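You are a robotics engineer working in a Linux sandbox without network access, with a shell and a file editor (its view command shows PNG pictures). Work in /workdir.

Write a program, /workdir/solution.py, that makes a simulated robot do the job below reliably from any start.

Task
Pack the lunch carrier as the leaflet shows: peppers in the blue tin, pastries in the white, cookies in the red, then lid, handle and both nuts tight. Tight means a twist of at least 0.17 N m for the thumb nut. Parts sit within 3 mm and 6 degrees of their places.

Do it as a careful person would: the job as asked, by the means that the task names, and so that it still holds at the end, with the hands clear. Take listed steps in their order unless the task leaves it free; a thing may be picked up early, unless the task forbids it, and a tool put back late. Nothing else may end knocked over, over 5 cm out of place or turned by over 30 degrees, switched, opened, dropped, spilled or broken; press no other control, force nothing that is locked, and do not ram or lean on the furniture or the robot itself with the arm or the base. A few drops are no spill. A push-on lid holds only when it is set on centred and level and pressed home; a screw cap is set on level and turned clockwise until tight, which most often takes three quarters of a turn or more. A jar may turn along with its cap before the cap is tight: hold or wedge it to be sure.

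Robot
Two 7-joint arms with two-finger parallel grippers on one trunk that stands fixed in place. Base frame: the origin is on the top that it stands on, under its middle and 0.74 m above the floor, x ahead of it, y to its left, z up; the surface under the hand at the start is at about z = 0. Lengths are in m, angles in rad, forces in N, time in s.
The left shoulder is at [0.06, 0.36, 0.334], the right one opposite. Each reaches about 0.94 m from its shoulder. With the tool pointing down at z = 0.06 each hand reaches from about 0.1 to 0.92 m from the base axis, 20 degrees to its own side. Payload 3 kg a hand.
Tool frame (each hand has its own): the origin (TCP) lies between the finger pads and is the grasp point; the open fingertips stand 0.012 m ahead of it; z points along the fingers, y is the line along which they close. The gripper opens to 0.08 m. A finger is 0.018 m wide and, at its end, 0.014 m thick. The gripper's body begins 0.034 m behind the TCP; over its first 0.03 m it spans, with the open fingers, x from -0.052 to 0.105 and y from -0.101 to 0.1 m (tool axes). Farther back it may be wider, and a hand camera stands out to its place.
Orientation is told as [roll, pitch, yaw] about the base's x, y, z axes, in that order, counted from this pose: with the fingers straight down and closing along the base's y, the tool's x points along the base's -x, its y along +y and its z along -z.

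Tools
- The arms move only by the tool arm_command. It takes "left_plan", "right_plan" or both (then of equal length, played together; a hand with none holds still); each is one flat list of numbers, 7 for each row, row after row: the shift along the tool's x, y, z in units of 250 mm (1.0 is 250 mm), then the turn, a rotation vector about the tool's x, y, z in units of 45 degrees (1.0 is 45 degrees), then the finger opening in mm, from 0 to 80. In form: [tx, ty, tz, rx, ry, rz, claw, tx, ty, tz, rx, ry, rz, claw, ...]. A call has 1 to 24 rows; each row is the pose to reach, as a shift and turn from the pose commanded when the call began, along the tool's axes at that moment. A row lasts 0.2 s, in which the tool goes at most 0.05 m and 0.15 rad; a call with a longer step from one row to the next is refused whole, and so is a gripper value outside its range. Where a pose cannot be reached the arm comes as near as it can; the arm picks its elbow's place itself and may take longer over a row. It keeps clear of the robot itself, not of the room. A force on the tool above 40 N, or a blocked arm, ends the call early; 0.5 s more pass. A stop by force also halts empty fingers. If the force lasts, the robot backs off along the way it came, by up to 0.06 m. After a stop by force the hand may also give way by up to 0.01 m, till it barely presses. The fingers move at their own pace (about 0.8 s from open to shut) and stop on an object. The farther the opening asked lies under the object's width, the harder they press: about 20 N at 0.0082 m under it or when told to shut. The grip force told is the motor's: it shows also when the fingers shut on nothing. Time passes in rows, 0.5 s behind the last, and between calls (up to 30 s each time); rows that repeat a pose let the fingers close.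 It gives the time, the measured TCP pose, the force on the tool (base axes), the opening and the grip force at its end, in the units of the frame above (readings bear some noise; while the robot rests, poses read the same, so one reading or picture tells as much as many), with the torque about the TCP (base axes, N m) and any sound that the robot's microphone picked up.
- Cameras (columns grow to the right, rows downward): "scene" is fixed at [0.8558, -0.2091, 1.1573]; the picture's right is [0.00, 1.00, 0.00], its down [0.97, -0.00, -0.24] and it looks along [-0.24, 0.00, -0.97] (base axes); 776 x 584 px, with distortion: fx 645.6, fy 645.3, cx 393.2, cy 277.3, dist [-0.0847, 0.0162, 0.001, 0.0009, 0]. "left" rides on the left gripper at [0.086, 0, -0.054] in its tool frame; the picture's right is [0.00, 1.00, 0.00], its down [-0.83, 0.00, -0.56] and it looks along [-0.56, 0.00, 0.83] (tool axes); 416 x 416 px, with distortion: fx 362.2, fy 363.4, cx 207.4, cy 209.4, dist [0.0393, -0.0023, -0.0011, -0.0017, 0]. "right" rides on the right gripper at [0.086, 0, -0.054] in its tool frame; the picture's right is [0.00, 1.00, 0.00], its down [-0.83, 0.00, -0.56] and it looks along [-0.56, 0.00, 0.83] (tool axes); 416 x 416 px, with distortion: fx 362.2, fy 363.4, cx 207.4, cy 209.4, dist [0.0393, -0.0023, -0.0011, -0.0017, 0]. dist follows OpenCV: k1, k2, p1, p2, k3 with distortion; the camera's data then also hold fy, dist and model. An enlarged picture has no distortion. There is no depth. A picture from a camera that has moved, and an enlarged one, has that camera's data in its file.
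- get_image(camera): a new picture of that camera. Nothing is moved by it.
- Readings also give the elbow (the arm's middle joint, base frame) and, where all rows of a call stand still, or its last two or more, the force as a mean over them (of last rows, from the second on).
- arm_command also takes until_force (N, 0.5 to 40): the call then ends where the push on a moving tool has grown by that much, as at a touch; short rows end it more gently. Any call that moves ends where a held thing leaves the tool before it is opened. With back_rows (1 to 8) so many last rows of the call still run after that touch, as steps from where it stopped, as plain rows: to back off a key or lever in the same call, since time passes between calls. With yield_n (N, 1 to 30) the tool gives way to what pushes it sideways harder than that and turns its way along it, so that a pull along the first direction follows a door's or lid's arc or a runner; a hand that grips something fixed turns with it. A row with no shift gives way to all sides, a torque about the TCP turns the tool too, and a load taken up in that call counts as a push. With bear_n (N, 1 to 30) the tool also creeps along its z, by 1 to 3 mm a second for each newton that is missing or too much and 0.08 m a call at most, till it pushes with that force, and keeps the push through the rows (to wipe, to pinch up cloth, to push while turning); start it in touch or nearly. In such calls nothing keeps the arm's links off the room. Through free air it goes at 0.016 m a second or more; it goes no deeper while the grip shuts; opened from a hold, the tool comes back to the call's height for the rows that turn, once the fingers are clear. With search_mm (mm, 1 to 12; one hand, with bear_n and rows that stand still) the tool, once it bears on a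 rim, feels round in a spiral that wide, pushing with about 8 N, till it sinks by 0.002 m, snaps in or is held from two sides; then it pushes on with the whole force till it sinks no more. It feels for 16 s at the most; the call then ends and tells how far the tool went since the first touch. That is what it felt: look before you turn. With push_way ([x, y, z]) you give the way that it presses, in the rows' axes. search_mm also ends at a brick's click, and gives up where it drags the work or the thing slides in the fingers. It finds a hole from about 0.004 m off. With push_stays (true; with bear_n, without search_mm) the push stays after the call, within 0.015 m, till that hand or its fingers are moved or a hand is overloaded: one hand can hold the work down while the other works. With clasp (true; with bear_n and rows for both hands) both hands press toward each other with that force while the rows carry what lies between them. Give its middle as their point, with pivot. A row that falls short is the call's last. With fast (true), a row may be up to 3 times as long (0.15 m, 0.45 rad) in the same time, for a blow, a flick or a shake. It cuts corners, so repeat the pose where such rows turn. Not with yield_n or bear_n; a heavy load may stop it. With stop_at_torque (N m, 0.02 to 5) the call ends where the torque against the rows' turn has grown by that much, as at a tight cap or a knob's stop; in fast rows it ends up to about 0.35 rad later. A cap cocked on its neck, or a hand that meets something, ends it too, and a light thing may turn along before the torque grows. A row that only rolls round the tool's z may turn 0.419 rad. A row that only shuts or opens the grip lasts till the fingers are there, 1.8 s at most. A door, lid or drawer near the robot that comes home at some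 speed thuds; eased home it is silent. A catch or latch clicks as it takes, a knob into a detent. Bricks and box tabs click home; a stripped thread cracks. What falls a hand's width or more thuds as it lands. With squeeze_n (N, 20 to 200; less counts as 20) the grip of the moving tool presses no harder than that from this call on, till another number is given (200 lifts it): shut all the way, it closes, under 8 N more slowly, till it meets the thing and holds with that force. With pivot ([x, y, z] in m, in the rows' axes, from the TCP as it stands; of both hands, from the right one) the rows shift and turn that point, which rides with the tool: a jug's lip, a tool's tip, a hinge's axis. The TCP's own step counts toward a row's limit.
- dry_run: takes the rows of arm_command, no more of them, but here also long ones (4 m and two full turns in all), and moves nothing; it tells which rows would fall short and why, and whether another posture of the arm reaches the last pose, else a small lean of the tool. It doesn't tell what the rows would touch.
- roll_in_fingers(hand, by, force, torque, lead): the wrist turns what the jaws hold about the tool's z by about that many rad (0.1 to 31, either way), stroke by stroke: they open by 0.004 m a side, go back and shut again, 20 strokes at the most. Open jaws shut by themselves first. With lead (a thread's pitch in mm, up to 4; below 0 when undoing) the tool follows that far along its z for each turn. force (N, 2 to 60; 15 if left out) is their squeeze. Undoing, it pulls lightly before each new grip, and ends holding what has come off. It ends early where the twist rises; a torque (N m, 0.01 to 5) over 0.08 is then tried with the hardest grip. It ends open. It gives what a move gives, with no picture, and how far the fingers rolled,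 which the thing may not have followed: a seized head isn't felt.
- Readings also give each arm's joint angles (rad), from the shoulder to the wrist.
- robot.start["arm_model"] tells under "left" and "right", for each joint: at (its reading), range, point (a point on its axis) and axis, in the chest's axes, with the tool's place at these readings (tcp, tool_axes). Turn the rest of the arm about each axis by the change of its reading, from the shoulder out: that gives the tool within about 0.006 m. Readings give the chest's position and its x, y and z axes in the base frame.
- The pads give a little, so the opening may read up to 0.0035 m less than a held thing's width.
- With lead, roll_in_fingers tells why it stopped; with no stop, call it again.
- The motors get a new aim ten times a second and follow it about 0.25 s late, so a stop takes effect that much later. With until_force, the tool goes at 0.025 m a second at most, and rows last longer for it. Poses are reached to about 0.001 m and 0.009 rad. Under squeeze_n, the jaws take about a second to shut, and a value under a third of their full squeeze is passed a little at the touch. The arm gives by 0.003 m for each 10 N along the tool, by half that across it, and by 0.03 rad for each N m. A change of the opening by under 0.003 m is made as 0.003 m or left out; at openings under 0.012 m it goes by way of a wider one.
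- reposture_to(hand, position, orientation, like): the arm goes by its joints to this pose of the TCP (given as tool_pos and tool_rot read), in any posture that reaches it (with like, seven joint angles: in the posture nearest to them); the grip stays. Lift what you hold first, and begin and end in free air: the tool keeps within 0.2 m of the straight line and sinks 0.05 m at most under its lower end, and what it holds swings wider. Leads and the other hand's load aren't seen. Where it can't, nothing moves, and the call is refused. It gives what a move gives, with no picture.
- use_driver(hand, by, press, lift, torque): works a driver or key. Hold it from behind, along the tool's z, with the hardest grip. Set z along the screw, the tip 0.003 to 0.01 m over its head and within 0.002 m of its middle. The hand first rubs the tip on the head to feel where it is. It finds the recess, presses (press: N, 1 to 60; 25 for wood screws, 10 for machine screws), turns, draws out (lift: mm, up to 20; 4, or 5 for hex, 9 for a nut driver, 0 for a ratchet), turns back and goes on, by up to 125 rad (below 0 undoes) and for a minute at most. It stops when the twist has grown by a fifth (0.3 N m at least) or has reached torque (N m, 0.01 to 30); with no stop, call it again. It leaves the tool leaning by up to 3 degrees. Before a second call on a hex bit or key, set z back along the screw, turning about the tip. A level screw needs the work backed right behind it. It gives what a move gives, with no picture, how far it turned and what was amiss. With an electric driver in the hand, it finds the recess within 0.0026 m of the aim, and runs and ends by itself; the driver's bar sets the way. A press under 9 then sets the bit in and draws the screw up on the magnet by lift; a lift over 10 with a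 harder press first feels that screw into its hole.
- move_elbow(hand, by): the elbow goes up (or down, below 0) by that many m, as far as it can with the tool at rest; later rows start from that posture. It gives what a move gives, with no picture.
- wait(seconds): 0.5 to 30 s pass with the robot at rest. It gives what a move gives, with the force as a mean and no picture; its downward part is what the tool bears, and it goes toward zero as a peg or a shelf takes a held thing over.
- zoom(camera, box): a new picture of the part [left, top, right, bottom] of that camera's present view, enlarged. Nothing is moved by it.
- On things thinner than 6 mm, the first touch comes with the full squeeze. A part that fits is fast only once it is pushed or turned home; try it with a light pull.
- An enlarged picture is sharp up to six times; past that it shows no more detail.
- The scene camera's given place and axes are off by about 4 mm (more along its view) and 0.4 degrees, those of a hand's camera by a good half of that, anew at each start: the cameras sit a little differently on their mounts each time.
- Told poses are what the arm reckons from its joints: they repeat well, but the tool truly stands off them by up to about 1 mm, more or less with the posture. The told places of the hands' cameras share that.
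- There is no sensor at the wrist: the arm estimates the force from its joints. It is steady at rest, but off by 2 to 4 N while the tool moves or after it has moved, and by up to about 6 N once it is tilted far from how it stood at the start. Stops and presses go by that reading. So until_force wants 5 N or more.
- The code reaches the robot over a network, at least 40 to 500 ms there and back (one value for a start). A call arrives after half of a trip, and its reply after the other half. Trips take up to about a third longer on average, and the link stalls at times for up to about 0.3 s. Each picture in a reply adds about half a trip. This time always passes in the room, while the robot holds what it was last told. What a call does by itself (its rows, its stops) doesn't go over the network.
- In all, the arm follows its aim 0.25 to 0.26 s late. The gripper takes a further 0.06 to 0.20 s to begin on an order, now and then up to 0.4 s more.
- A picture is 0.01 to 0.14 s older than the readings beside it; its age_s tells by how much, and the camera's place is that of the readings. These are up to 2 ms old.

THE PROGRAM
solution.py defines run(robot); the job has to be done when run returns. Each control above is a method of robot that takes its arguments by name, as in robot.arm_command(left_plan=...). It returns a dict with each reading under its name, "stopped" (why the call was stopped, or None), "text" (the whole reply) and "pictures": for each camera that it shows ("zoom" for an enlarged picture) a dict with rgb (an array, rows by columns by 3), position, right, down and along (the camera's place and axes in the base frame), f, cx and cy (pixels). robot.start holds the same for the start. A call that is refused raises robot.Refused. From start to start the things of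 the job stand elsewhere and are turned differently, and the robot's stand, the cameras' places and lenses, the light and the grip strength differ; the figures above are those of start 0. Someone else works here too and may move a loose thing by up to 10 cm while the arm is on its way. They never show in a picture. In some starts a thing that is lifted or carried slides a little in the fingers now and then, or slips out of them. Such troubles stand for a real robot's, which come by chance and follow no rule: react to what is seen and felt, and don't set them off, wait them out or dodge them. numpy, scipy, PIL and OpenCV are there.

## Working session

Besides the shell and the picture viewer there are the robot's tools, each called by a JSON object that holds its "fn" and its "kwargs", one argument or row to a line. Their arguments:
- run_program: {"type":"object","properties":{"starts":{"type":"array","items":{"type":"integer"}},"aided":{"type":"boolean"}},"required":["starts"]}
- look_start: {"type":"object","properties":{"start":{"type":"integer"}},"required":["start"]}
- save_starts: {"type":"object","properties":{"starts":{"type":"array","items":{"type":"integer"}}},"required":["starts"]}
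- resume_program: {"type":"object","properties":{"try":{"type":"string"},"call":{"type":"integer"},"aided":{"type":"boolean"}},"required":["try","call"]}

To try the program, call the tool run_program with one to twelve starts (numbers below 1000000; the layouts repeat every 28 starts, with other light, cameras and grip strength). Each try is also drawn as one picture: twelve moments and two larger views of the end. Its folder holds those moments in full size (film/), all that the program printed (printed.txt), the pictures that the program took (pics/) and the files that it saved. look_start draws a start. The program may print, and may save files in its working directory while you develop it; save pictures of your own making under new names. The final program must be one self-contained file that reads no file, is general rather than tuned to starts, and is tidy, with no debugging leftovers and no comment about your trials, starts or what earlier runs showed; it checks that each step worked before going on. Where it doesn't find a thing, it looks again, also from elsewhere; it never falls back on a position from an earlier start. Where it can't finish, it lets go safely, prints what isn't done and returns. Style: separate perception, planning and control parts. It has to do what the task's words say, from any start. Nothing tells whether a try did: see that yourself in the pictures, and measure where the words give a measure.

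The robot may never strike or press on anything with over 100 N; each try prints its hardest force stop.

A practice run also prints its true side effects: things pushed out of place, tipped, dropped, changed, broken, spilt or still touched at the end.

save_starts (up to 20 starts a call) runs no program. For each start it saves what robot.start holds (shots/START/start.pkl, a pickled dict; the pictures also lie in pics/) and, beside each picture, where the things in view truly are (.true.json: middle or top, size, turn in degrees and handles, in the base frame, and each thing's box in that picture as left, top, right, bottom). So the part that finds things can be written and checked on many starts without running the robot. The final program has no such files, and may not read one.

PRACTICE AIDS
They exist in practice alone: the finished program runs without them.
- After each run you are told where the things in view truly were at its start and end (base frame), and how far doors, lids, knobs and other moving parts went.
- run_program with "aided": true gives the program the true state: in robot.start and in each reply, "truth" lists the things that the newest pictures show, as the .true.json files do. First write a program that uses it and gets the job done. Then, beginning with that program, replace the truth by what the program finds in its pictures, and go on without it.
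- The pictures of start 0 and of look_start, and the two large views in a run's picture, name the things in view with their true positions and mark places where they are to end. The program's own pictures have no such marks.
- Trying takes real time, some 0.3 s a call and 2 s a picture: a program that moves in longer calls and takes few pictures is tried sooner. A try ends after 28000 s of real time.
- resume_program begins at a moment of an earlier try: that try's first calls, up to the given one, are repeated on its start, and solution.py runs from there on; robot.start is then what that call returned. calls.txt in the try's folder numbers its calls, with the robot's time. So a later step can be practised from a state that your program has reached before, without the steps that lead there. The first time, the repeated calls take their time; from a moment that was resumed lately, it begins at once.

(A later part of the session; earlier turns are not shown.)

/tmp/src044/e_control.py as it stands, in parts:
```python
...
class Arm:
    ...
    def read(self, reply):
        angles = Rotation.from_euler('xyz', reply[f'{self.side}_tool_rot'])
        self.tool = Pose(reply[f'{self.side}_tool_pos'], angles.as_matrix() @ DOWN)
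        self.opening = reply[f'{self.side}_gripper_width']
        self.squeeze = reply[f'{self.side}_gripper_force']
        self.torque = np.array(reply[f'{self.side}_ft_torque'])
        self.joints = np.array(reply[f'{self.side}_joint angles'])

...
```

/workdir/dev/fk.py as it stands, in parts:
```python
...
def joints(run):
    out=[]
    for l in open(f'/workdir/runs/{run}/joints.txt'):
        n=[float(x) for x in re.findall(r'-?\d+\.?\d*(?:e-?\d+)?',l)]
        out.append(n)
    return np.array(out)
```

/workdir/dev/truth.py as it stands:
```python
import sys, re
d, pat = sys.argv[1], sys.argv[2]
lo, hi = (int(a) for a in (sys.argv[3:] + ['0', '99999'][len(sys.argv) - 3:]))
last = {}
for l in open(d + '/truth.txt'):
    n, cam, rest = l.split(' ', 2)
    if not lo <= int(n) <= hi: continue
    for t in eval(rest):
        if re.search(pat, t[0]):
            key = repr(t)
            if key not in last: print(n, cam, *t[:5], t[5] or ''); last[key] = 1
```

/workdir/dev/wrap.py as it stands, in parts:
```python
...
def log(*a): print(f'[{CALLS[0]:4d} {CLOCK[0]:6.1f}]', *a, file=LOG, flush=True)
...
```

View /workdir/runs/044_start150/film.png

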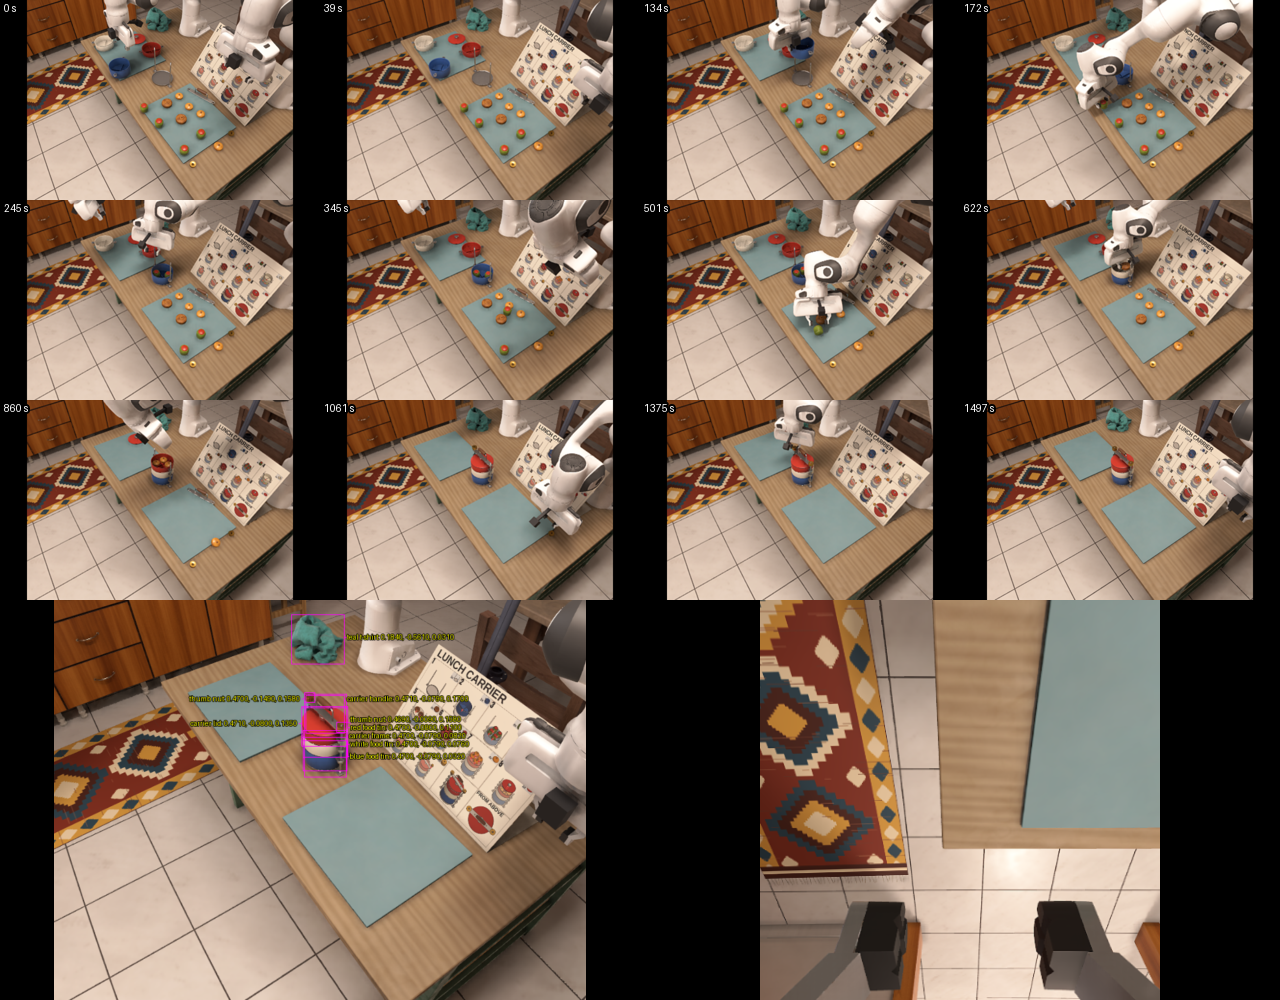

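```bash
cd /workdir && python3 - <<'EOF'
import glob, re, ast, sys
sys.path.insert(0,'dev')
for f in sorted(glob.glob('/workdir/runs/0*_start*/joints.txt')):
    run=f.split('/')[-2]
    if int(run.split('start')[1].split('_')[0])%28!=10: continue
    J=[(int(l.split()[0]),ast.literal_eval(l[l.index('['):l.index(']')+1])) for l in open(f)]
    print(run,[(c,q[:3]) for c,q in J if q[0]>1.17])
EOF
grep -h "leant" runs/*/log.txt | sed -E 's/.*(the (left|right) .*leant.*)/\1/' | sort | uniq -c | sort -rn | head; grep -l "leant" runs/*/log.txt
```

```text
022_start10 [(328, [1.792, -0.382, -2.059]), (330, [2.07, -0.492, -2.367]), (331, [2.072, -0.494, -2.37]), (332, [1.939, -0.429, -2.211]), (334, [2.402, -0.447, -2.395]), (335, [2.388, -0.545, -2.4]), (336, [2.389, -0.548, -2.403]), (337, [2.286, -0.433, -2.274]), (338, [2.286, -0.433, -2.271]), (343, [2.1, -0.408, -2.225]), (345, [2.26, -0.543, -2.428]), (346, [2.26, -0.543, -2.428]), (347, [2.183, -0.466, -2.328]), (349, [2.342, -0.567, -2.337]), (350, [2.377, -0.639, -2.393]), (351, [2.377, -0.639, -2.393]), (352, [2.26, -0.55, -2.251]), (367, [2.161, -0.85, -1.546]), (369, [2.161, -0.852, -1.546]), (371, [2.161, -0.852, -1.546]), (372, [2.161, -0.852, -1.546]), (373, [2.161, -0.852, -1.546]), (377, [2.049, -0.503, -2.105]), (379, [2.354, -0.38, -2.334]), (381, [2.353, -0.38, -2.332]), (385, [2.527, -0.642, -2.59]), (387, [2.571, -0.744, -2.651]), (388, [2.571, -0.744, -2.651]), (389, [2.534, -0.689, -2.606]), (391, [2.487, -0.737, -1.766]), (392, [2.592, -0.799, -1.756]), (395, [2.597, -0.799, -1.758]), (397, [2.634, -0.808, -1.805]), (399, [2.637, -0.81, -1.81]), (400, [2.637, -0.81, -1.81]), (401, [2.573, -0.771, -1.707]), (403, [2.576, -0.771, -1.709]), (407, [2.585, -0.777, -1.728]), (410, [2.648, -0.812, -1.827]),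 (411, [2.71, -0.665, -1.927]), (412, [2.606, -0.962, -1.751]), (413, [2.704, -0.665, -1.922]), (414, [2.608, -0.958, -1.749]), (415, [2.707, -0.67, -1.923]), (416, [2.608, -0.958, -1.751]), (417, [2.707, -0.668, -1.922]), (418, [2.608, -0.96, -1.745]), (419, [2.702, -0.67, -1.92]), (420, [2.604, -0.962, -1.747]), (421, [2.707, -0.67, -1.923]), (422, [2.606, -0.962, -1.749]), (423, [2.707, -0.672, -1.923]), (424, [2.606, -0.963, -1.747]), (425, [2.698, -0.688, -1.911]), (426, [2.604, -0.972, -1.742]), (427, [2.697, -0.684, -1.913]), (428, [2.604, -0.97, -1.744]), (429, [2.69, -0.693, -1.902]), (430, [2.601, -0.977, -1.74]), (431, [2.697, -0.686, -1.911]), (432, [2.601, -0.972, -1.742]), (433, [2.691, -0.696, -1.904]), (434, [2.601, -0.979, -1.738]), (435, [2.688, -0.702, -1.901]), (436, [2.597, -0.983, -1.737]), (437, [2.693, -0.693, -1.908]), (438, [2.602, -0.974, -1.742]), (439, [2.695, -0.686, -1.911]), (440, [2.601, -0.972, -1.744]), (441, [2.693, -0.681, -1.913]), (442, [2.604, -0.969, -1.745]), (443, [2.697, -0.679, -1.916]), (444, [2.604, -0.963, -1.747]), (445, [2.698, -0.674, -1.918]), (446, [2.601, -0.965, -1.745]), (447, [2.697, -0.675, -1.918]), (448, [2.602, -0.963, -1.747]), (449, [2.702, -0.674, -1.922]), (450, [2.601, -0.963, -1.747]), (451, [2.7, -0.672, -1.92]), (452, [2.601, -0.962, -1.747]), (453, [2.698, -0.672, -1.92]), (454, [2.602, -0.962, -1.747]), (455, [2.698, -0.674, -1.92]), (456, [2.602, -0.963, -1.747]), (457, [2.606, -0.963, -1.747]), (458, [2.553, -0.922, -1.641]), (459, [2.555, -0.922, -1.642]), (462, [2.183, -1.07, -1.44]), (465, [2.182, -1.068, -1.44]), (468, [2.182, -1.068, -1.44]), (469, [2.182, -1.068, -1.44]), (470, [2.182, -1.068, -1.44]), (471, [2.182, -1.068, -1.44]), (472, [2.182, -1.068, -1.44]), (473, [2.182, -1.068, -1.44]),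 (474, [2.182, -1.068, -1.44]), (475, [2.182, -1.068, -1.44]), (476, [2.182, -1.068, -1.44]), (477, [2.182, -1.068, -1.44]), (478, [2.182, -1.068, -1.44]), (479, [2.182, -1.068, -1.44]), (480, [2.182, -1.068, -1.44]), (481, [2.182, -1.068, -1.44]), (482, [2.182, -1.068, -1.44]), (483, [2.182, -1.068, -1.44]), (484, [2.182, -1.068, -1.44]), (485, [2.182, -1.068, -1.44]), (486, [2.182, -1.068, -1.44]), (487, [2.182, -1.068, -1.44]), (488, [2.182, -1.068, -1.44]), (489, [2.182, -1.068, -1.44]), (490, [2.182, -1.068, -1.44]), (491, [2.182, -1.068, -1.44]), (492, [2.182, -1.068, -1.44]), (493, [2.182, -1.068, -1.44]), (494, [2.182, -1.066, -1.44]), (495, [2.182, -1.068, -1.44]), (496, [2.182, -1.066, -1.44]), (497, [2.182, -1.066, -1.44]), (498, [2.182, -1.066, -1.44]), (499, [2.182, -1.066, -1.44]), (500, [2.182, -1.066, -1.44]), (501, [2.182, -1.066, -1.44]), (502, [2.182, -1.066, -1.44]), (503, [2.182, -1.066, -1.44]), (504, [2.182, -1.066, -1.44]), (505, [2.182, -1.066, -1.44]), (506, [2.182, -1.066, -1.44]), (507, [2.182, -1.066, -1.44]), (508, [2.182, -1.066, -1.44]), (509, [2.182, -1.066, -1.44]), (510, [2.182, -1.066, -1.44]), (511, [2.182, -1.066, -1.44]), (512, [2.182, -1.066, -1.44]), (513, [2.182, -1.066, -1.44]), (514, [2.182, -1.066, -1.44]), (515, [2.182, -1.066, -1.44]), (516, [2.182, -1.066, -1.44]), (517, [2.182, -1.066, -1.44]), (518, [2.182, -1.066, -1.44]), (519, [2.182, -1.066, -1.44]), (520, [2.182, -1.066, -1.44]), (521, [2.182, -1.066, -1.44]), (522, [2.182, -1.066, -1.44]), (525, [2.604, -0.691, -1.773]), (528, [2.667, -0.738, -1.88]), (529, [2.737, -0.616, -1.976]), (530, [2.611, -0.923, -1.772]), (531, [2.721, -0.637, -1.957]), (532, [2.704, -0.663, -1.936]), (533, [2.691, -0.689, -1.915]), (534, [2.681, -0.716, -1.897]), (535, [2.681, -0.717, -1.897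]), (536, [2.726, -0.635, -1.962]), (537, [2.602, -0.937, -1.763]), (538, [2.606, -0.935, -1.765]), (539, [2.553, -0.894, -1.66]), (542, [2.597, -0.728, -1.765]), (545, [2.651, -0.766, -1.861]), (546, [2.723, -0.625, -1.965]), (547, [2.705, -0.651, -1.943]), (548, [2.691, -0.679, -1.923]), (549, [2.679, -0.705, -1.904]), (550, [2.667, -0.731, -1.885]), (551, [2.656, -0.757, -1.869]), (552, [2.646, -0.782, -1.852]), (553, [2.635, -0.808, -1.836]), (554, [2.628, -0.829, -1.824]), (555, [2.623, -0.853, -1.81]), (556, [2.616, -0.876, -1.798]), (557, [2.609, -0.899, -1.785]), (558, [2.604, -0.92, -1.773]), (559, [2.609, -0.92, -1.775]), (560, [2.728, -0.623, -1.969]), (561, [2.683, -0.7, -1.908]), (562, [2.594, -0.648, -1.782])]
031_start10 []
034_start66 [(432, [1.288, 0.293, -0.553]), (434, [1.285, 0.291, -0.553]), (436, [1.29, 0.291, -0.557]), (438, [1.267, 0.288, -0.534]), (440, [1.295, 0.295, -0.562]), (442, [1.265, 0.288, -0.532]), (444, [1.279, 0.286, -0.545]), (446, [1.244, 0.284, -0.511]), (448, [1.21, 0.281, -0.476]), (450, [1.225, 0.283, -0.492]), (452, [1.225, 0.281, -0.492]), (454, [1.213, 0.279, -0.478]), (456, [1.232, 0.281, -0.499]), (458, [1.216, 0.281, -0.482]), (460, [1.194, 0.278, -0.463]), (489, [1.187, 0.534, -0.328]), (493, [1.178, 0.531, -0.314]), (495, [1.173, 0.529, -0.311]), (511, [1.178, 0.534, -0.316]), (525, [1.175, 0.529, -0.312]), (529, [1.171, 0.529, -0.305])]
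044_start150 [(363, [1.281, 0.363, -0.454]), (366, [1.253, 0.45, -0.421]), (369, [1.229, 0.487, -0.393]), (370, [1.229, 0.487, -0.393]), (371, [1.295, 0.33, -0.476]), (422, [1.213, 0.356, -0.442]), (423, [1.211, 0.356, -0.442]), (426, [1.199, 0.447, -0.426]), (429, [1.211, 0.487, -0.429]), (430, [1.211, 0.487, -0.429]), (431, [1.267, 0.328, -0.494]), (433, [1.368, 0.501, -0.667]), (434, [1.213, 0.454, -0.489]), (551, [1.173, 0.278, -0.438]), (637, [1.21, 0.538, -0.354]), (643, [1.218, 0.536, -0.363]), (645, [1.218, 0.536, -0.361]), (646, [1.218, 0.534, -0.361]), (648, [1.196, 0.529, -0.335]), (650, [1.204, 0.532, -0.344]), (652, [1.206, 0.534, -0.347]), (658, [1.216, 0.534, -0.361]), (660, [1.215, 0.534, -0.358]), (661, [1.215, 0.534, -0.36]), (663, [1.22, 0.536, -0.363]), (665, [1.215, 0.538, -0.36]), (667, [1.199, 0.534, -0.342]), (673, [1.206, 0.536, -0.349]), (675, [1.204, 0.532, -0.346]), (676, [1.204, 0.532, -0.346]), (678, [1.211, 0.536, -0.354]), (680, [1.216, 0.534, -0.36]), (682, [1.194, 0.532, -0.335]), (688, [1.194, 0.531, -0.333]), (690, [1.192, 0.531, -0.332]), (691, [1.19, 0.531, -0.33]), (693, [1.196, 0.532, -0.335]), (695, [1.196, 0.531, -0.335]), (697, [1.213, 0.536, -0.354]), (703, [1.216, 0.538, -0.36]), (705, [1.216, 0.538, -0.36]), (706, [1.216, 0.538, -0.36]), (708, [1.192, 0.532, -0.333]), (714, [1.201, 0.534, -0.342]), (716, [1.199, 0.532, -0.34]), (717, [1.199, 0.532, -0.34]), (720, [1.197, 0.531, -0.339]), (721, [1.183, 0.529, -0.323]), (722, [1.182, 0.529, -0.321]), (723, [1.182, 0.529, -0.321]), (724, [1.187, 0.456, -0.332]), (726, [1.185, 0.456, -0.33]), (736, [1.183, 0.274, -0.45]), (738, [1.182, 0.274, -0.447]), (739, [1.182, 0.274, -0.447])]
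      3 the left upper arm leant on something, up to 8 N
      2 the left upper arm leant on something, up to 5 N
      2 the left upper arm leant on something, up to 10 N
      1 the right upper arm leant on something, up to 16 N
      1 the right forearm leant on something, up to 42 N hardest press of base, trunk or arm so far: 46 N stops so far: 1 stopped in row 3 (right hand): the arm was blocked (upper arm on something outside); t
      1 the right forearm leant on something, up to 22 N
      1 the left wrist leant on something, up to 6 N stops so far: 4
      1 the left wrist leant on something, up to 45 N stops so far: 1 stopped in row 4 (left hand): the arm was blocked (hand on something outside); the commanded pose is now the measured one
      1 the left wrist leant on something, up to 26 N stops so far: 4 stopped in row 3 (left hand): the arm was blocked (hand on something outside); the commanded pose is now the measured one
      1 the left wrist leant on something, up to 17 N stops so far: 3 stopped in row 4 (left hand): the arm was blocked (hand on something outside); the commanded pose is now the measured one
runs/018_start0/log.txt
runs/018_start10/log.txt
runs/018_start26/log.txt
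runs/022_start0/log.txt
runs/022_start10/log.txt
runs/025_start11/log.txt
runs/025_start13/log.txt
runs/029_start33/log.txt
runs/029_start46/log.txt
runs/034_start66/log.txt
runs/044_start150/log.txt
```

View /workdir/runs/044_start150/pics/000_scene.png

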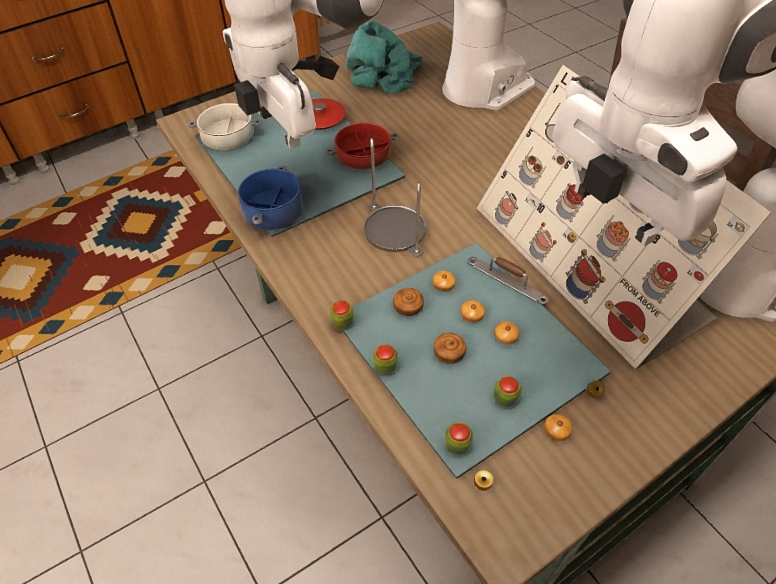

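```bash
cd /workdir
python3 - <<'EOF'
import glob, re, ast, numpy as np
for f in sorted(glob.glob('/workdir/runs/0[34]*_start*/log.txt')):
    run=f.split('/')[-2]
    if int(run[:3])<34: continue
    L=open(f).read().splitlines()
    try: T=[(int(l.split()[0]), ast.literal_eval(l[l.index('['):])) for l in open(f.replace('log.txt','truth.txt'))]
    except Exception: continue
    for i,l in enumerate(L):
        m=re.match(r'\[\s*(\d+).*MISHAP in (\w+) the (pepper|cookie|pastry|nut) is not (in the fingers|held)',l)
        if not m: continue
        c=int(m.group(1)); kind=m.group(3)
        h=next(x for x in L[i::-1] if re.search(r'(holds|gauge) \| '+kind,x))
        p=np.array(re.search(r'p=\[([^]]*)\]',h).group(1).split(),float)
        before=[np.array(t[1])*1000 for n,ts in T if n<c-1 for t in ts if kind in t[0]]
        after=[np.array(t[1])*1000 for n,ts in T if c<=n<c+22 for t in ts if kind in t[0]]
        new=[a for a in after if min(np.linalg.norm(a-b) for b in before)>4] or [p]
        fr=next((np.array(t[1])*1000 for n,ts in T if n>=c for t in ts if 'frame' in t[0]), np.zeros(3))
        print(run,m.group(2),kind,'at',p.round(),'->',new[-1].round(),'dist',np.linalg.norm((new[-1]-p)[:2]).round(),'r',np.linalg.norm((new[-1]-fr)[:2]).round())
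EOF
```

```text
034_start57 pick pastry at [639. 234.  29.] -> [629. 139.  19.] dist 95.0 r 340.0
034_start63 stack nut at [588. 190.  59.] -> [588. 190.  59.] dist 0.0 r 354.0
034_start64 fill pastry at [415. 123.  82.] -> [498. 151.  19.] dist 87.0 r 295.0
034_start64 pick cookie at [538.  74.  36.] -> [538.  77.  44.] dist 3.0 r 234.0
035_start70 fill cookie at [ 476. -107.  173.] -> [ 473. -101.   11.] dist 7.0 r 90.0
035_start70 pick nut at [646. 111.  32.] -> [646. 111.  32.] dist 0.0 r 330.0
035_start76 pick pastry at [555. -17.  31.] -> [555. -17.  31.] dist 0.0 r 202.0
035_start76 pick pastry at [553. -18.  31.] -> [553. -18.  31.] dist 0.0 r 200.0
035_start76 pick pastry at [550. -19.  32.] -> [550. -19.  32.] dist 0.0 r 198.0
037_start105 gauge pastry at [ 559. -188.  100.] -> [561. 102.  19.] dist 290.0 r 283.0
037_start105 gauge pastry at [ 560. -187.  101.] -> [558. 108.  19.] dist 295.0 r 289.0
037_start107 gauge pastry at [ 559. -186.  101.] -> [561. -13.  19.] dist 173.0 r 175.0
037_start107 gauge cookie at [ 550. -165.  130.] -> [-14100.  16600. -60729.] dist 22264.0 r 22265.0
037_start108 gauge pastry at [ 473. -158.  101.] -> [548. -29.  19.] dist 150.0 r 168.0
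037_start112 pick pastry at [392. 249.  32.] -> [392. 249.  32.] dist 0.0 r 439.0
037_start112 pick pastry at [399. 248.  33.] -> [399. 248.  33.] dist 0.0 r 437.0
037_start87 gauge pastry at [ 468. -163.  100.] -> [553. -24.  19.] dist 163.0 r 186.0
037_start90 gauge pastry at [ 544. -155.  100.] -> [555.  -7.  19.] dist 149.0 r 175.0
037_start90 gauge pastry at [ 545. -155.  100.] -> [553.  -1.  19.] dist 154.0 r 180.0
037_start90 pick pastry at [554.   0.  29.] -> [554.   0.  29.] dist 0.0 r 182.0
037_start90 gauge pastry at [ 541. -208.  179.] -> [560.  71.  19.] dist 279.0 r 253.0
037_start98 gauge pastry at [ 510. -160.  101.] -> [565.   7.  19.] dist 176.0 r 203.0
037_start98 gauge pastry at [ 510. -161.  102.] -> [564.  13.  19.] dist 182.0 r 208.0
037_start98 fill cookie at [429.  36.  92.] -> [-14100.  18600. -60729.] dist 23574.0 r 23794.0
043_start115 pick pastry at [549. -35.  33.] -> [549. -35.  33.] dist 0.0 r 177.0
043_start119 fill pepper at [ 562. -118.  160.] -> [ 605. -128.   20.] dist 45.0 r 99.0
043_start128 pick pastry at [558.  75.  29.] -> [558.  75.  29.] dist 0.0 r 268.0
044_start140 set_down pepper at [644. -36.  46.] -> [656. -60.  31.] dist 27.0 r 223.0
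044_start140 fill cookie at [ 461. -139.  152.] -> [ 414. -124.   11.] dist 49.0 r 81.0
044_start144 set_down pepper at [647.  54.  45.] -> [660.  62.  31.] dist 15.0 r 269.0
044_start150 fill pepper at [496. 124. 106.] -> [507. 180.  29.] dist 57.0 r 263.0
044_start150 fill pepper at [602. 238.  71.] -> [603. 239.  28.] dist 1.0 r 346.0
044_start150 fill cookie at [498. 326.  45.] -> [503. 372.  17.] dist 46.0 r 453.0
044_start152 pick pastry at [565. -27.  35.] -> [565. -27.  35.] dist 0.0 r 176.0
044_start152 pick pastry at [499. 153.  33.] -> [499. 153.  33.] dist 0.0 r 319.0
044_start155 fill pepper at [521. 146.  76.] -> [455. 260.  27.] dist 132.0 r 455.0
044_start158 set_down pepper at [635.  69.  35.] -> [ 762.    6. -719.] dist 142.0 r 379.0
```

```bash
cd /workdir && for r in 140 144; do n=$(grep -n "MISHAP in set_down" runs/044_start$r/log.txt | head -1 | cut -d: -f1); sed -n "$((n-12)),$((n))p" runs/044_start$r/log.txt | cut -c1-230; done; python3 dev/truth.py runs/044_start140 pepper 150 200 | cut -c1-120 | grep "0.6[3-9]" | head; grep -h "] set_down" runs/03[457]*/log.txt runs/04*/log.txt | wc -l; grep -h "choose -> .*release" runs/03[457]*/log.txt runs/04*/log.txt | grep -E "release \[[ 0-9.]+ +[-0-9.]+ +(2[0-9]|3[0-9])\." | sed -E 's/.*release \[ *([0-9]+).*/\1/' | awk '{print int($1/30)*30}' | sort -n | uniq -c
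```

```text
[ 135  312.8] choose -> left pick [ 638.19 -102.11   22.82] h-92 lean 0 release [656.   -57.87  31.09] h-62 lean 10 gripcost 0.875 cpu 4.9
[ 135  312.8] pick pepper 
[ 136  330.8]     arm {'left_plan': 1} l [ 638.5 -102.5   67.2] h-91.9 F[-0.9  0.3  1.7] Tz-0.03 w52.5/0.0  
[ 137  330.8]  fit026 pick | pepper p=[639.37 -75.77  21.74] yaw=-92.5 tilt=95.1 q=0.40 d=[0.06 0.05 0.03] r=[-0.37 -0.   -0.4 ] slips [[0.0, 0.0, -0.6]] 
[ 138  333.8]     arm {'left_plan': 3, 'until_force': 7.0} l [ 638.  -101.9   23.4] h-92.4 F[-0.1  0.4  2.2] Tz0.11 w52.5/0.0  
[ 139  335.2]     arm {'left_plan': 1, 'squeeze_n': 20} l [ 638.  -101.9   23.5] h-92.4 F[-0.1  0.1  2.2] Tz0.09 w37.4/8.2  
[ 140  336.3]     arm {'left_plan': 2} l [ 637.9 -101.9   48.1] h-92.4 F[-0.5 -0.1 -0.9] Tz-0.01 w37.4/7.9  
[ 141  336.3]  fit027 holds | pepper p=[639.06 -77.52  45.88] yaw=-92.7 tilt=96.3 q=0.69 d=[-0.03 -1.72 -0.88] r=[ 1.15 -0.04 -0.13] slips [[-0.1, 0.4, 0.2]] paint 0.65 cpu 0.1
[ 141  336.3] pick -> True cpu 0.5
[ 141  336.3] set_down left 
[ 142  338.5]     arm {'left_plan': 5} l [655.1 -55.6  57.2] h-61.9 F[ 0.3 -0.2  0.9] Tz0.07 w35.5/0.1 stopped in row 5 (left hand): the held thing left the tool; the commanded pose is now the measured one 
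[ 143  338.5]  fit028 holds | pepper p=[643.68 -35.93  46.4 ] yaw=-61.1 tilt=85.8 q=0.16 d=[ 0.05 -0.95 -4.16] r=[-0.19  0.11  1.51] slips [[1.2, 0.9, 1.0]] paint 0.77 cpu 0.1
[ 143  338.5] MISHAP in set_down the pepper is not in the fingers
[ 140  312.3] choose -> left pick [707.86 -48.71  22.26] h-1 lean 2 release [666.73  66.22  31.09] h29 lean 2 gripcost 0.875 cpu 4.9
[ 140  312.3] pick pepper 
[ 141  316.0]     arm {'left_plan': 11} l [707.1 -48.   66.7] h-0.6 F[-0.6 -0.2 -1.6] Tz-0.13 w51.9/0.1  
[ 142  316.0]  fit030 pick | pepper p=[684.38 -47.33  20.68] yaw=-0.1 tilt=92.0 q=0.45 d=[2.35 0.93 1.57] r=[ 0.11  5.87 -0.4 ] slips [[-0.0, -0.0, -0.7]] 
[ 143  319.2]     arm {'left_plan': 4, 'until_force': 7.0} l [711.2 -47.5  23.8] h-1.2 F[-0.5  0.1  0. ] Tz0.15 w51.9/0.1  
[ 144  321.3]     arm {'left_plan': 1, 'squeeze_n': 20} l [711.3 -47.7  23.1] h-1.2 F[-0.4  0.1  0.2] Tz0.15 w37.2/9.6  
[ 145  322.5]     arm {'left_plan': 2} l [710.6 -47.3  47.9] h-1.2 F[-0.1  0.4 -1.9] Tz0.09 w37.2/9.8  
[ 146  322.5]  fit031 holds | pepper p=[685.33 -46.94  44.27] yaw=-0.2 tilt=90.3 q=0.71 d=[ 1.65 -0.16 -0.6 ] r=[-0.03 -1.7  -0.03] slips [[-0.4, 0.5, 0.1]] paint 0.65 cpu 0.1
[ 146  322.5] pick -> True cpu 0.5
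[ 146  322.5] set_down left 
[ 147  325.0]     arm {'left_plan': 5} l [665.6  65.5  56.7] h29.3 F[-1.  -0.9 -1. ] Tz-0.11 w35.1/0.1 stopped in row 5 (left hand): the held thing left the tool; the commanded pose is now the measured one 
[ 148  325.0]  fit032 holds | pepper p=[647.44  54.5   44.76] yaw=31.6 tilt=85.7 q=0.17 d=[ 3.3   1.7  -6.37] r=[ 0.15 -0.37  1.17] slips [[-1.1, 0.2, 1.5]] paint 1.00 cpu 0.1
[ 148  325.0] MISHAP in set_down the pepper is not in the fingers
150 left stuffed pepper [0.656, -0.06, 0.031] 160.0 38 [-0.001, 0.064] 
173 right stuffed pepper [0.657, -0.06, 0.057] 159.0 39 [0.024, 0.089] 
116
      3 420
      4 540
      4 570
      9 600
     70 630
     10 660
```

```bash
cd /workdir; ls; ls src; wc -l src/*.py; diff -r src /tmp/src044 && echo same
```

```text
dev
pics
runs
shots
solution.py
src
start0
v
a_geometry.py
b_fit.py
c_find.py
d_plan.py
e_control.py
f_job.py
   480 src/a_geometry.py
   221 src/b_fit.py
   472 src/c_find.py
   394 src/d_plan.py
   524 src/e_control.py
   264 src/f_job.py
  2355 total
same
```

```bash
cd /workdir; cat src/f_job.py
```

```text
# ======================================================================================================
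# The job
# ======================================================================================================

ATTEMPTS = 7
SKEWS = np.array([0, 0, 2.5, -2.5, 0]) * DEG  # a part's yaw in the fingers is what the cameras measure worst
ALLOWED_SHIFT, ALLOWED_TURN = 3 * MM, 6 * DEG
MOST_STROKES = 8
LAST_LEG = 30 * DEG  # of a tightening stroke, so that the nut's width is felt at three different turns of its flats


class Packer(Crew):
    """The steps of the leaflet."""

    def __init__(self, robot):
        super().__init__(robot)
        self.troubles = (Mishap, robot.Refused, ValueError, IndexError)  # the last two: a plan or fit with no solution

    def fetch(self, place):
        """Take up a part for a place, standing it up first if it has fallen over. Returns the arm that holds it."""
        inspected = set()
        for _ in range(8):
            spare = [body for body in self.table.loose if body.kind == place.kind]
            if not spare:
                raise Mishap(f'no {place.kind} is to be seen')
            lodged = [body for body in spare if self.table.lodges(body)]
            body = min(lodged or spare, key=lambda body: body.pose.tilt + np.linalg.norm(body.centre - self.table.frame.centre))
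            if (lodged or body.pose.tilt > 3 * DEG or body.quality < CERTAIN) and body not in inspected:
                self.inspect(body)
                inspected.add(body)
            grips = righting_grips(body) if body.fallen else usual_grips(body.kind)
            way = self.choose(body, grips, place.poses(self.table), drop=0.0 if body.fallen else place.drop)
            if not way:
                self.rearrange(body, place)
            elif self.pick(body, way):
                return way.arm
        raise Mishap(f'no {place.kind} could be taken up')

    def rearrange(self, body, place):
        """Stand a part on a free spot from which it can reach its place; if the hand can't, move it there as it lies."""
        targets, others = place.poses(self.table), self.table.bodies(but=body)

        def useful(spot):
            moved = body.at(Pose(spot, targets[0].R))
            elsewhere = np.linalg.norm((spot - body.centre)[:2]) > 40 * MM
            return elsewhere and transfers(self.arms, moved, usual_grips(body.kind), targets, others, drop=place.drop)

        spots = free_poses(self.table, body, useful)
        upright = [Pose((*pose.p[:2], MAT_TOP * MM), turn(Z, pose.yaw)) for pose in spots]
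        way = self.choose(body, righting_grips(body) if body.fallen else cramped_grips(body), upright)
        if not way and body.fallen:
            way = self.choose(body, cramped_grips(body), handiest(self.arms, body, spots, others))
        if not way:
            raise Mishap(f'there is no room for the hand at the {body.kind}')
        if self.pick(body, way):
            self.set_down(way.arm, way.target)

    def target(self, arm, place):
        return place.nearest(self.table, arm.transfer.target)

    def over(self, arm, place, height, skew=0.0):
        """The tool pose that holds the load over its place, with its base at a height."""
        target = self.target(arm, place)
        return arm.bringing(target.raised(height - target.p[2]).spun(skew))

    def side_views(self, arm, place):
        """Two pictures of a place from the other hand."""
        return self.watch(arm.other, place.poses(self.table)[0].p + Z * 0.01, 0.11, 2)

    def dip(self, arm, place, lowest):
        """Measure the food in the fingers against its tin, and take it toward its place, with its base down to a height.

        Returns whether a touch ended the move.
        """
        tin = self.table.top
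        extent = np.linalg.norm(arm.tool.p - tin.centre) / 2 + 55 * MM
        self.gauge(arm, [arm.other.look((tin.centre + arm.tool.p) / 2, extent), arm.look()], tin)
        goal = release_pose(arm, self.target(arm, place), self.table.carrier)
        goal = goal.raised(max(0, lowest - (goal @ arm.load.pose).p[2]))
        return arm.feel(goal.raised(arm.aim.p[2] - goal.p[2]), goal)

    def fill(self, place):
        """Put a piece of food into the topmost tin.

        It is measured over the rods and again just over the tin's rim, by two cameras that look across each other.
        """
        arm, tin = self.fetch(place), self.table.top
        rim, floor = tin.pose.p[2] + TIN_HEIGHT[tin.kind] * MM, place.height(self.table)
        hover = self.over(arm, place, HOVER)
        self.travel({arm: hover, arm.other: self.post_across(arm.other, hover)})
        if self.dip(arm, place, rim + 3 * MM) or self.dip(arm, place, floor):
            if arm.carried.pose.p[2] > floor + FOOD_DROP / 2:
                raise Mishap(f'the {place.kind} met something on its way into the {tin.kind}')
            arm.rise(4 * MM)
        arm.leave(arm.transfer.grip.slack)
        self.confirm(place, self.look_in(arm, place.poses(self.table)[0].p, tin))

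    def line_up(self, arm, place):
        """Hold the load over its place, and measure how it stands to the part that it must meet."""
        self.travel({arm: self.over(arm, place, HOVER), arm.other: self.posts(arm.other)[0]})
        if place.kind == 'nut':
            views = [arm.look(), *self.watch(arm.other, arm.carried.pose.p - Z * 20 * MM, 50 * MM, 2)]
        else:
            views = self.watch(arm.other, self.table.frame.pose.p + Z * 0.155, 0.105, 2)
        self.gauge(arm, views, place.base(self.table))

    def lower(self, arm, place, skew):
        """Take the load straight down to its place. Returns whether it went all the way."""
        seat = place.height(self.table)
        inside = max(place.entry(self.table) - 10 * MM, seat + 2 * MM)
        blocked = arm.feel(self.over(arm, place, HOVER - 4 * MM, skew), self.over(arm, place, inside, skew),
                           force=PUSH if place.kind == 'nut' else TOUCH)
        if blocked or self.check_load(arm) > 4 * DEG:
            return False
        arm.feel(arm.aim.raised(seat - 4 * MM - arm.carried.pose.p[2]), force=PUSH)
        return arm.carried.pose.p[2] < seat + 3.5 * MM

    def stack(self, place):
        """Slip a tin, the handle or a nut over the rods, or set the lid on its tin."""
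        arm = self.fetch(place)
        for skew in SKEWS:
            self.line_up(arm, place)
            if self.lower(arm, place, skew):
                arm.leave(arm.transfer.grip.wide)
                return self.confirm(place, self.side_views(arm, place))
            arm.clear_off()
        raise Mishap(f'the {place.kind} does not go on')

    def reach_nut(self, nut, place):
        """Bring open fingers down round a nut on its rod. Returns the arm, and its pose in the middle of a stroke."""
        seats = place.poses(self.table)
        way = self.choose(nut, usual_grips('nut'), seats, swings=(-STROKE / 2, STROKE / 2))
        if not way:
            raise Mishap('there is no room for the hand at a nut')
        arm = way.arm
        arm.claw = way.grip.wide
        self.travel({arm: way.release.raised(40 * MM), arm.other: self.posts(arm.other)[0]})
        views = [arm.look(), *self.watch(arm.other, nut.centre, 50 * MM, 1)]
        fit_well([nut], views, [belief((2.5, 2.5, 3), 0.01)], 4 * MM, self.table.carrier)
        if nut.quality < PRESENT:
            raise Mishap('a nut is not where it was seen')
        middle = way.release.shifted((nut.pose.p - views[0].slip - way.target.p) * (1, 1, 0))
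        if arm.feel(middle.raised(25 * MM), middle):
            raise Mishap('the fingers met something on their way down to a nut')
        return arm, middle

    def tighten(self, arm, nut, middle):
        """Turn a nut that is near the handle until the fingers slip on it and it bears the twist that is asked for."""
        for _ in range(MOST_STROKES):
            self.centre_on(arm, nut, middle)
            if arm.stroke(middle, (STROKE - LAST_LEG, LAST_LEG)) and arm.twist(middle) > TIGHT:
                return
        raise Mishap('a nut does not get tight')

    def screw(self, side, tight):
        """Run a nut down its thread until it nearly touches the handle, and tighten it if asked to."""
        place = Place('nut', (side * ROD_X, 0, SEATS['nut']), (0, np.pi))
        nut = min((body for body in self.table.carrier if body.kind == 'nut'), key=lambda body: place.error(self.table, body))
        arm, middle = self.reach_nut(nut, place)
        lead = STROKE / (2 * np.pi) * PITCH * MM
        for number in range(int(np.ceil((nut.pose.p[2] - (SEATS['nut'] + 0.8) * MM) / lead))):
            if number % 4 == 1:
                self.centre_on(arm, nut, middle)
            arm.stroke(middle)
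            nut.pose = nut.pose.raised(-lead)
        if tight:
            self.tighten(arm, nut, middle)
        arm.leave(OFF_NUT)
        nut.pose = self.check(place, self.side_views(arm, place), known=nut).pose

    def check(self, place, views, known=None):
        """Check in some pictures that a part sits in its place, and return it. It may be known as packed already."""
        base = place.base(self.table)
        support = base.at(base.pose) if place.on_tin else self.table.whole(base, but=known)
        scenery = [body for body in self.table.carrier if body is not base and place.on_tin]
        part, seen = fit_placed(Body(place.kind, place.poses(self.table)[0]), support, views, scenery)
        self.track(base, seen, views, [part, *scenery])
        shift, angle = place.error(self.table, part)
        food, around = place.kind in FOODS, [seen, *scenery]
        present = shows(part, views, around, least=PRESENT if food else CERTAIN) and turned_right(part, views, around)
        if not present or shift > ALLOWED_SHIFT or angle > ALLOWED_TURN:
            raise Mishap(f'the {place.kind} does not sit in its place')
        return part.at(part.pose.levelled(place.height(self.table)) if food else place.nearest(self.table, part.pose))

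    def confirm(self, place, views):
        """Note a part as packed, if the pictures show it in its place."""
        self.table.carrier.append(self.check(place, views))

    def take_stock(self):
        """Free the hands after a mishap, and find everything anew."""
        self.free_hands()
        self.survey()

    def sits(self, place, views):
        try:
            self.confirm(place, views)
        except Mishap:
            return False
        return True

    def seek(self, places):
        """Returns whether a part has come to rest in one of the places.

        If not, and a part is unaccounted for, look for it on the carrier, along the way it was carried, and round about.
        """
        kind, middle = places[0].kind, places[0].poses(self.table)[0].p + Z * 0.02
        views = self.look_round(middle, 0.3)
        if any(self.sits(place, views) for place in places):
            return True
        for spot in (middle, *self.trail, *self.table.frame.pose(circle(90, 0, count=4))):
            if self.table.lacks(kind):
                found = self.table.locate_part(views if spot is middle else self.look_round(spot, 0.3), kind, spot)
                self.table.loose += filter(None, [found])
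        return False

    def pack(self, places, again):
        """Fill the first free one of some places, unless an earlier attempt turns out to have filled one."""
        places = [place for place in places if not place.taken(self.table)]
        if not (again and not self.table.accounts_for(places[0].kind) and self.seek(places)):
            (self.fill if places[0].kind in FOODS else self.stack)(places[0])

    def steps(self):
        """The whole job as named steps. Each is told whether it is being tried again.

        The handle rocks on the lid's knob, so both nuts are run down before either is tightened.
        """
        steps = [(f'packing a {place.kind}', partial(self.pack, places)) for places in leaflet_order() for place in places]
        return steps + [('running the second nut down', lambda again: self.screw(1, tight=False)),
                        ('tightening the first nut', lambda again: self.screw(-1, tight=True)),
                        ('tightening the second nut', lambda again: self.screw(1, tight=True))]

    def persist(self, name, step):
        """Do a step, trying again after mishaps. Returns whether it worked."""
        self.tried = []
        for attempt in range(ATTEMPTS):
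            try:
                if attempt or not self.table.carrier:
                    self.take_stock()
                step(attempt > 0)
                return True
            except self.troubles as trouble:
                print(f'While {name}: {trouble}.')
                if isinstance(trouble, Breakage):
                    break
        return False

    def retire(self):
        """Let go of everything and take both hands away from the table."""
        try:
            self.free_hands()
            self.travel({arm: arm.parking for arm in self.arms})
        except self.troubles as trouble:
            print(f'While taking the hands away: {trouble}.')


def run(robot):
    packer = Packer(robot)
    steps = packer.steps()
    while steps and packer.persist(*steps[0]):
        steps.pop(0)
    packer.retire()
    print('Not done: ' + ', '.join(name for name, _ in steps) + '.' if steps else 'The carrier is packed.')
```

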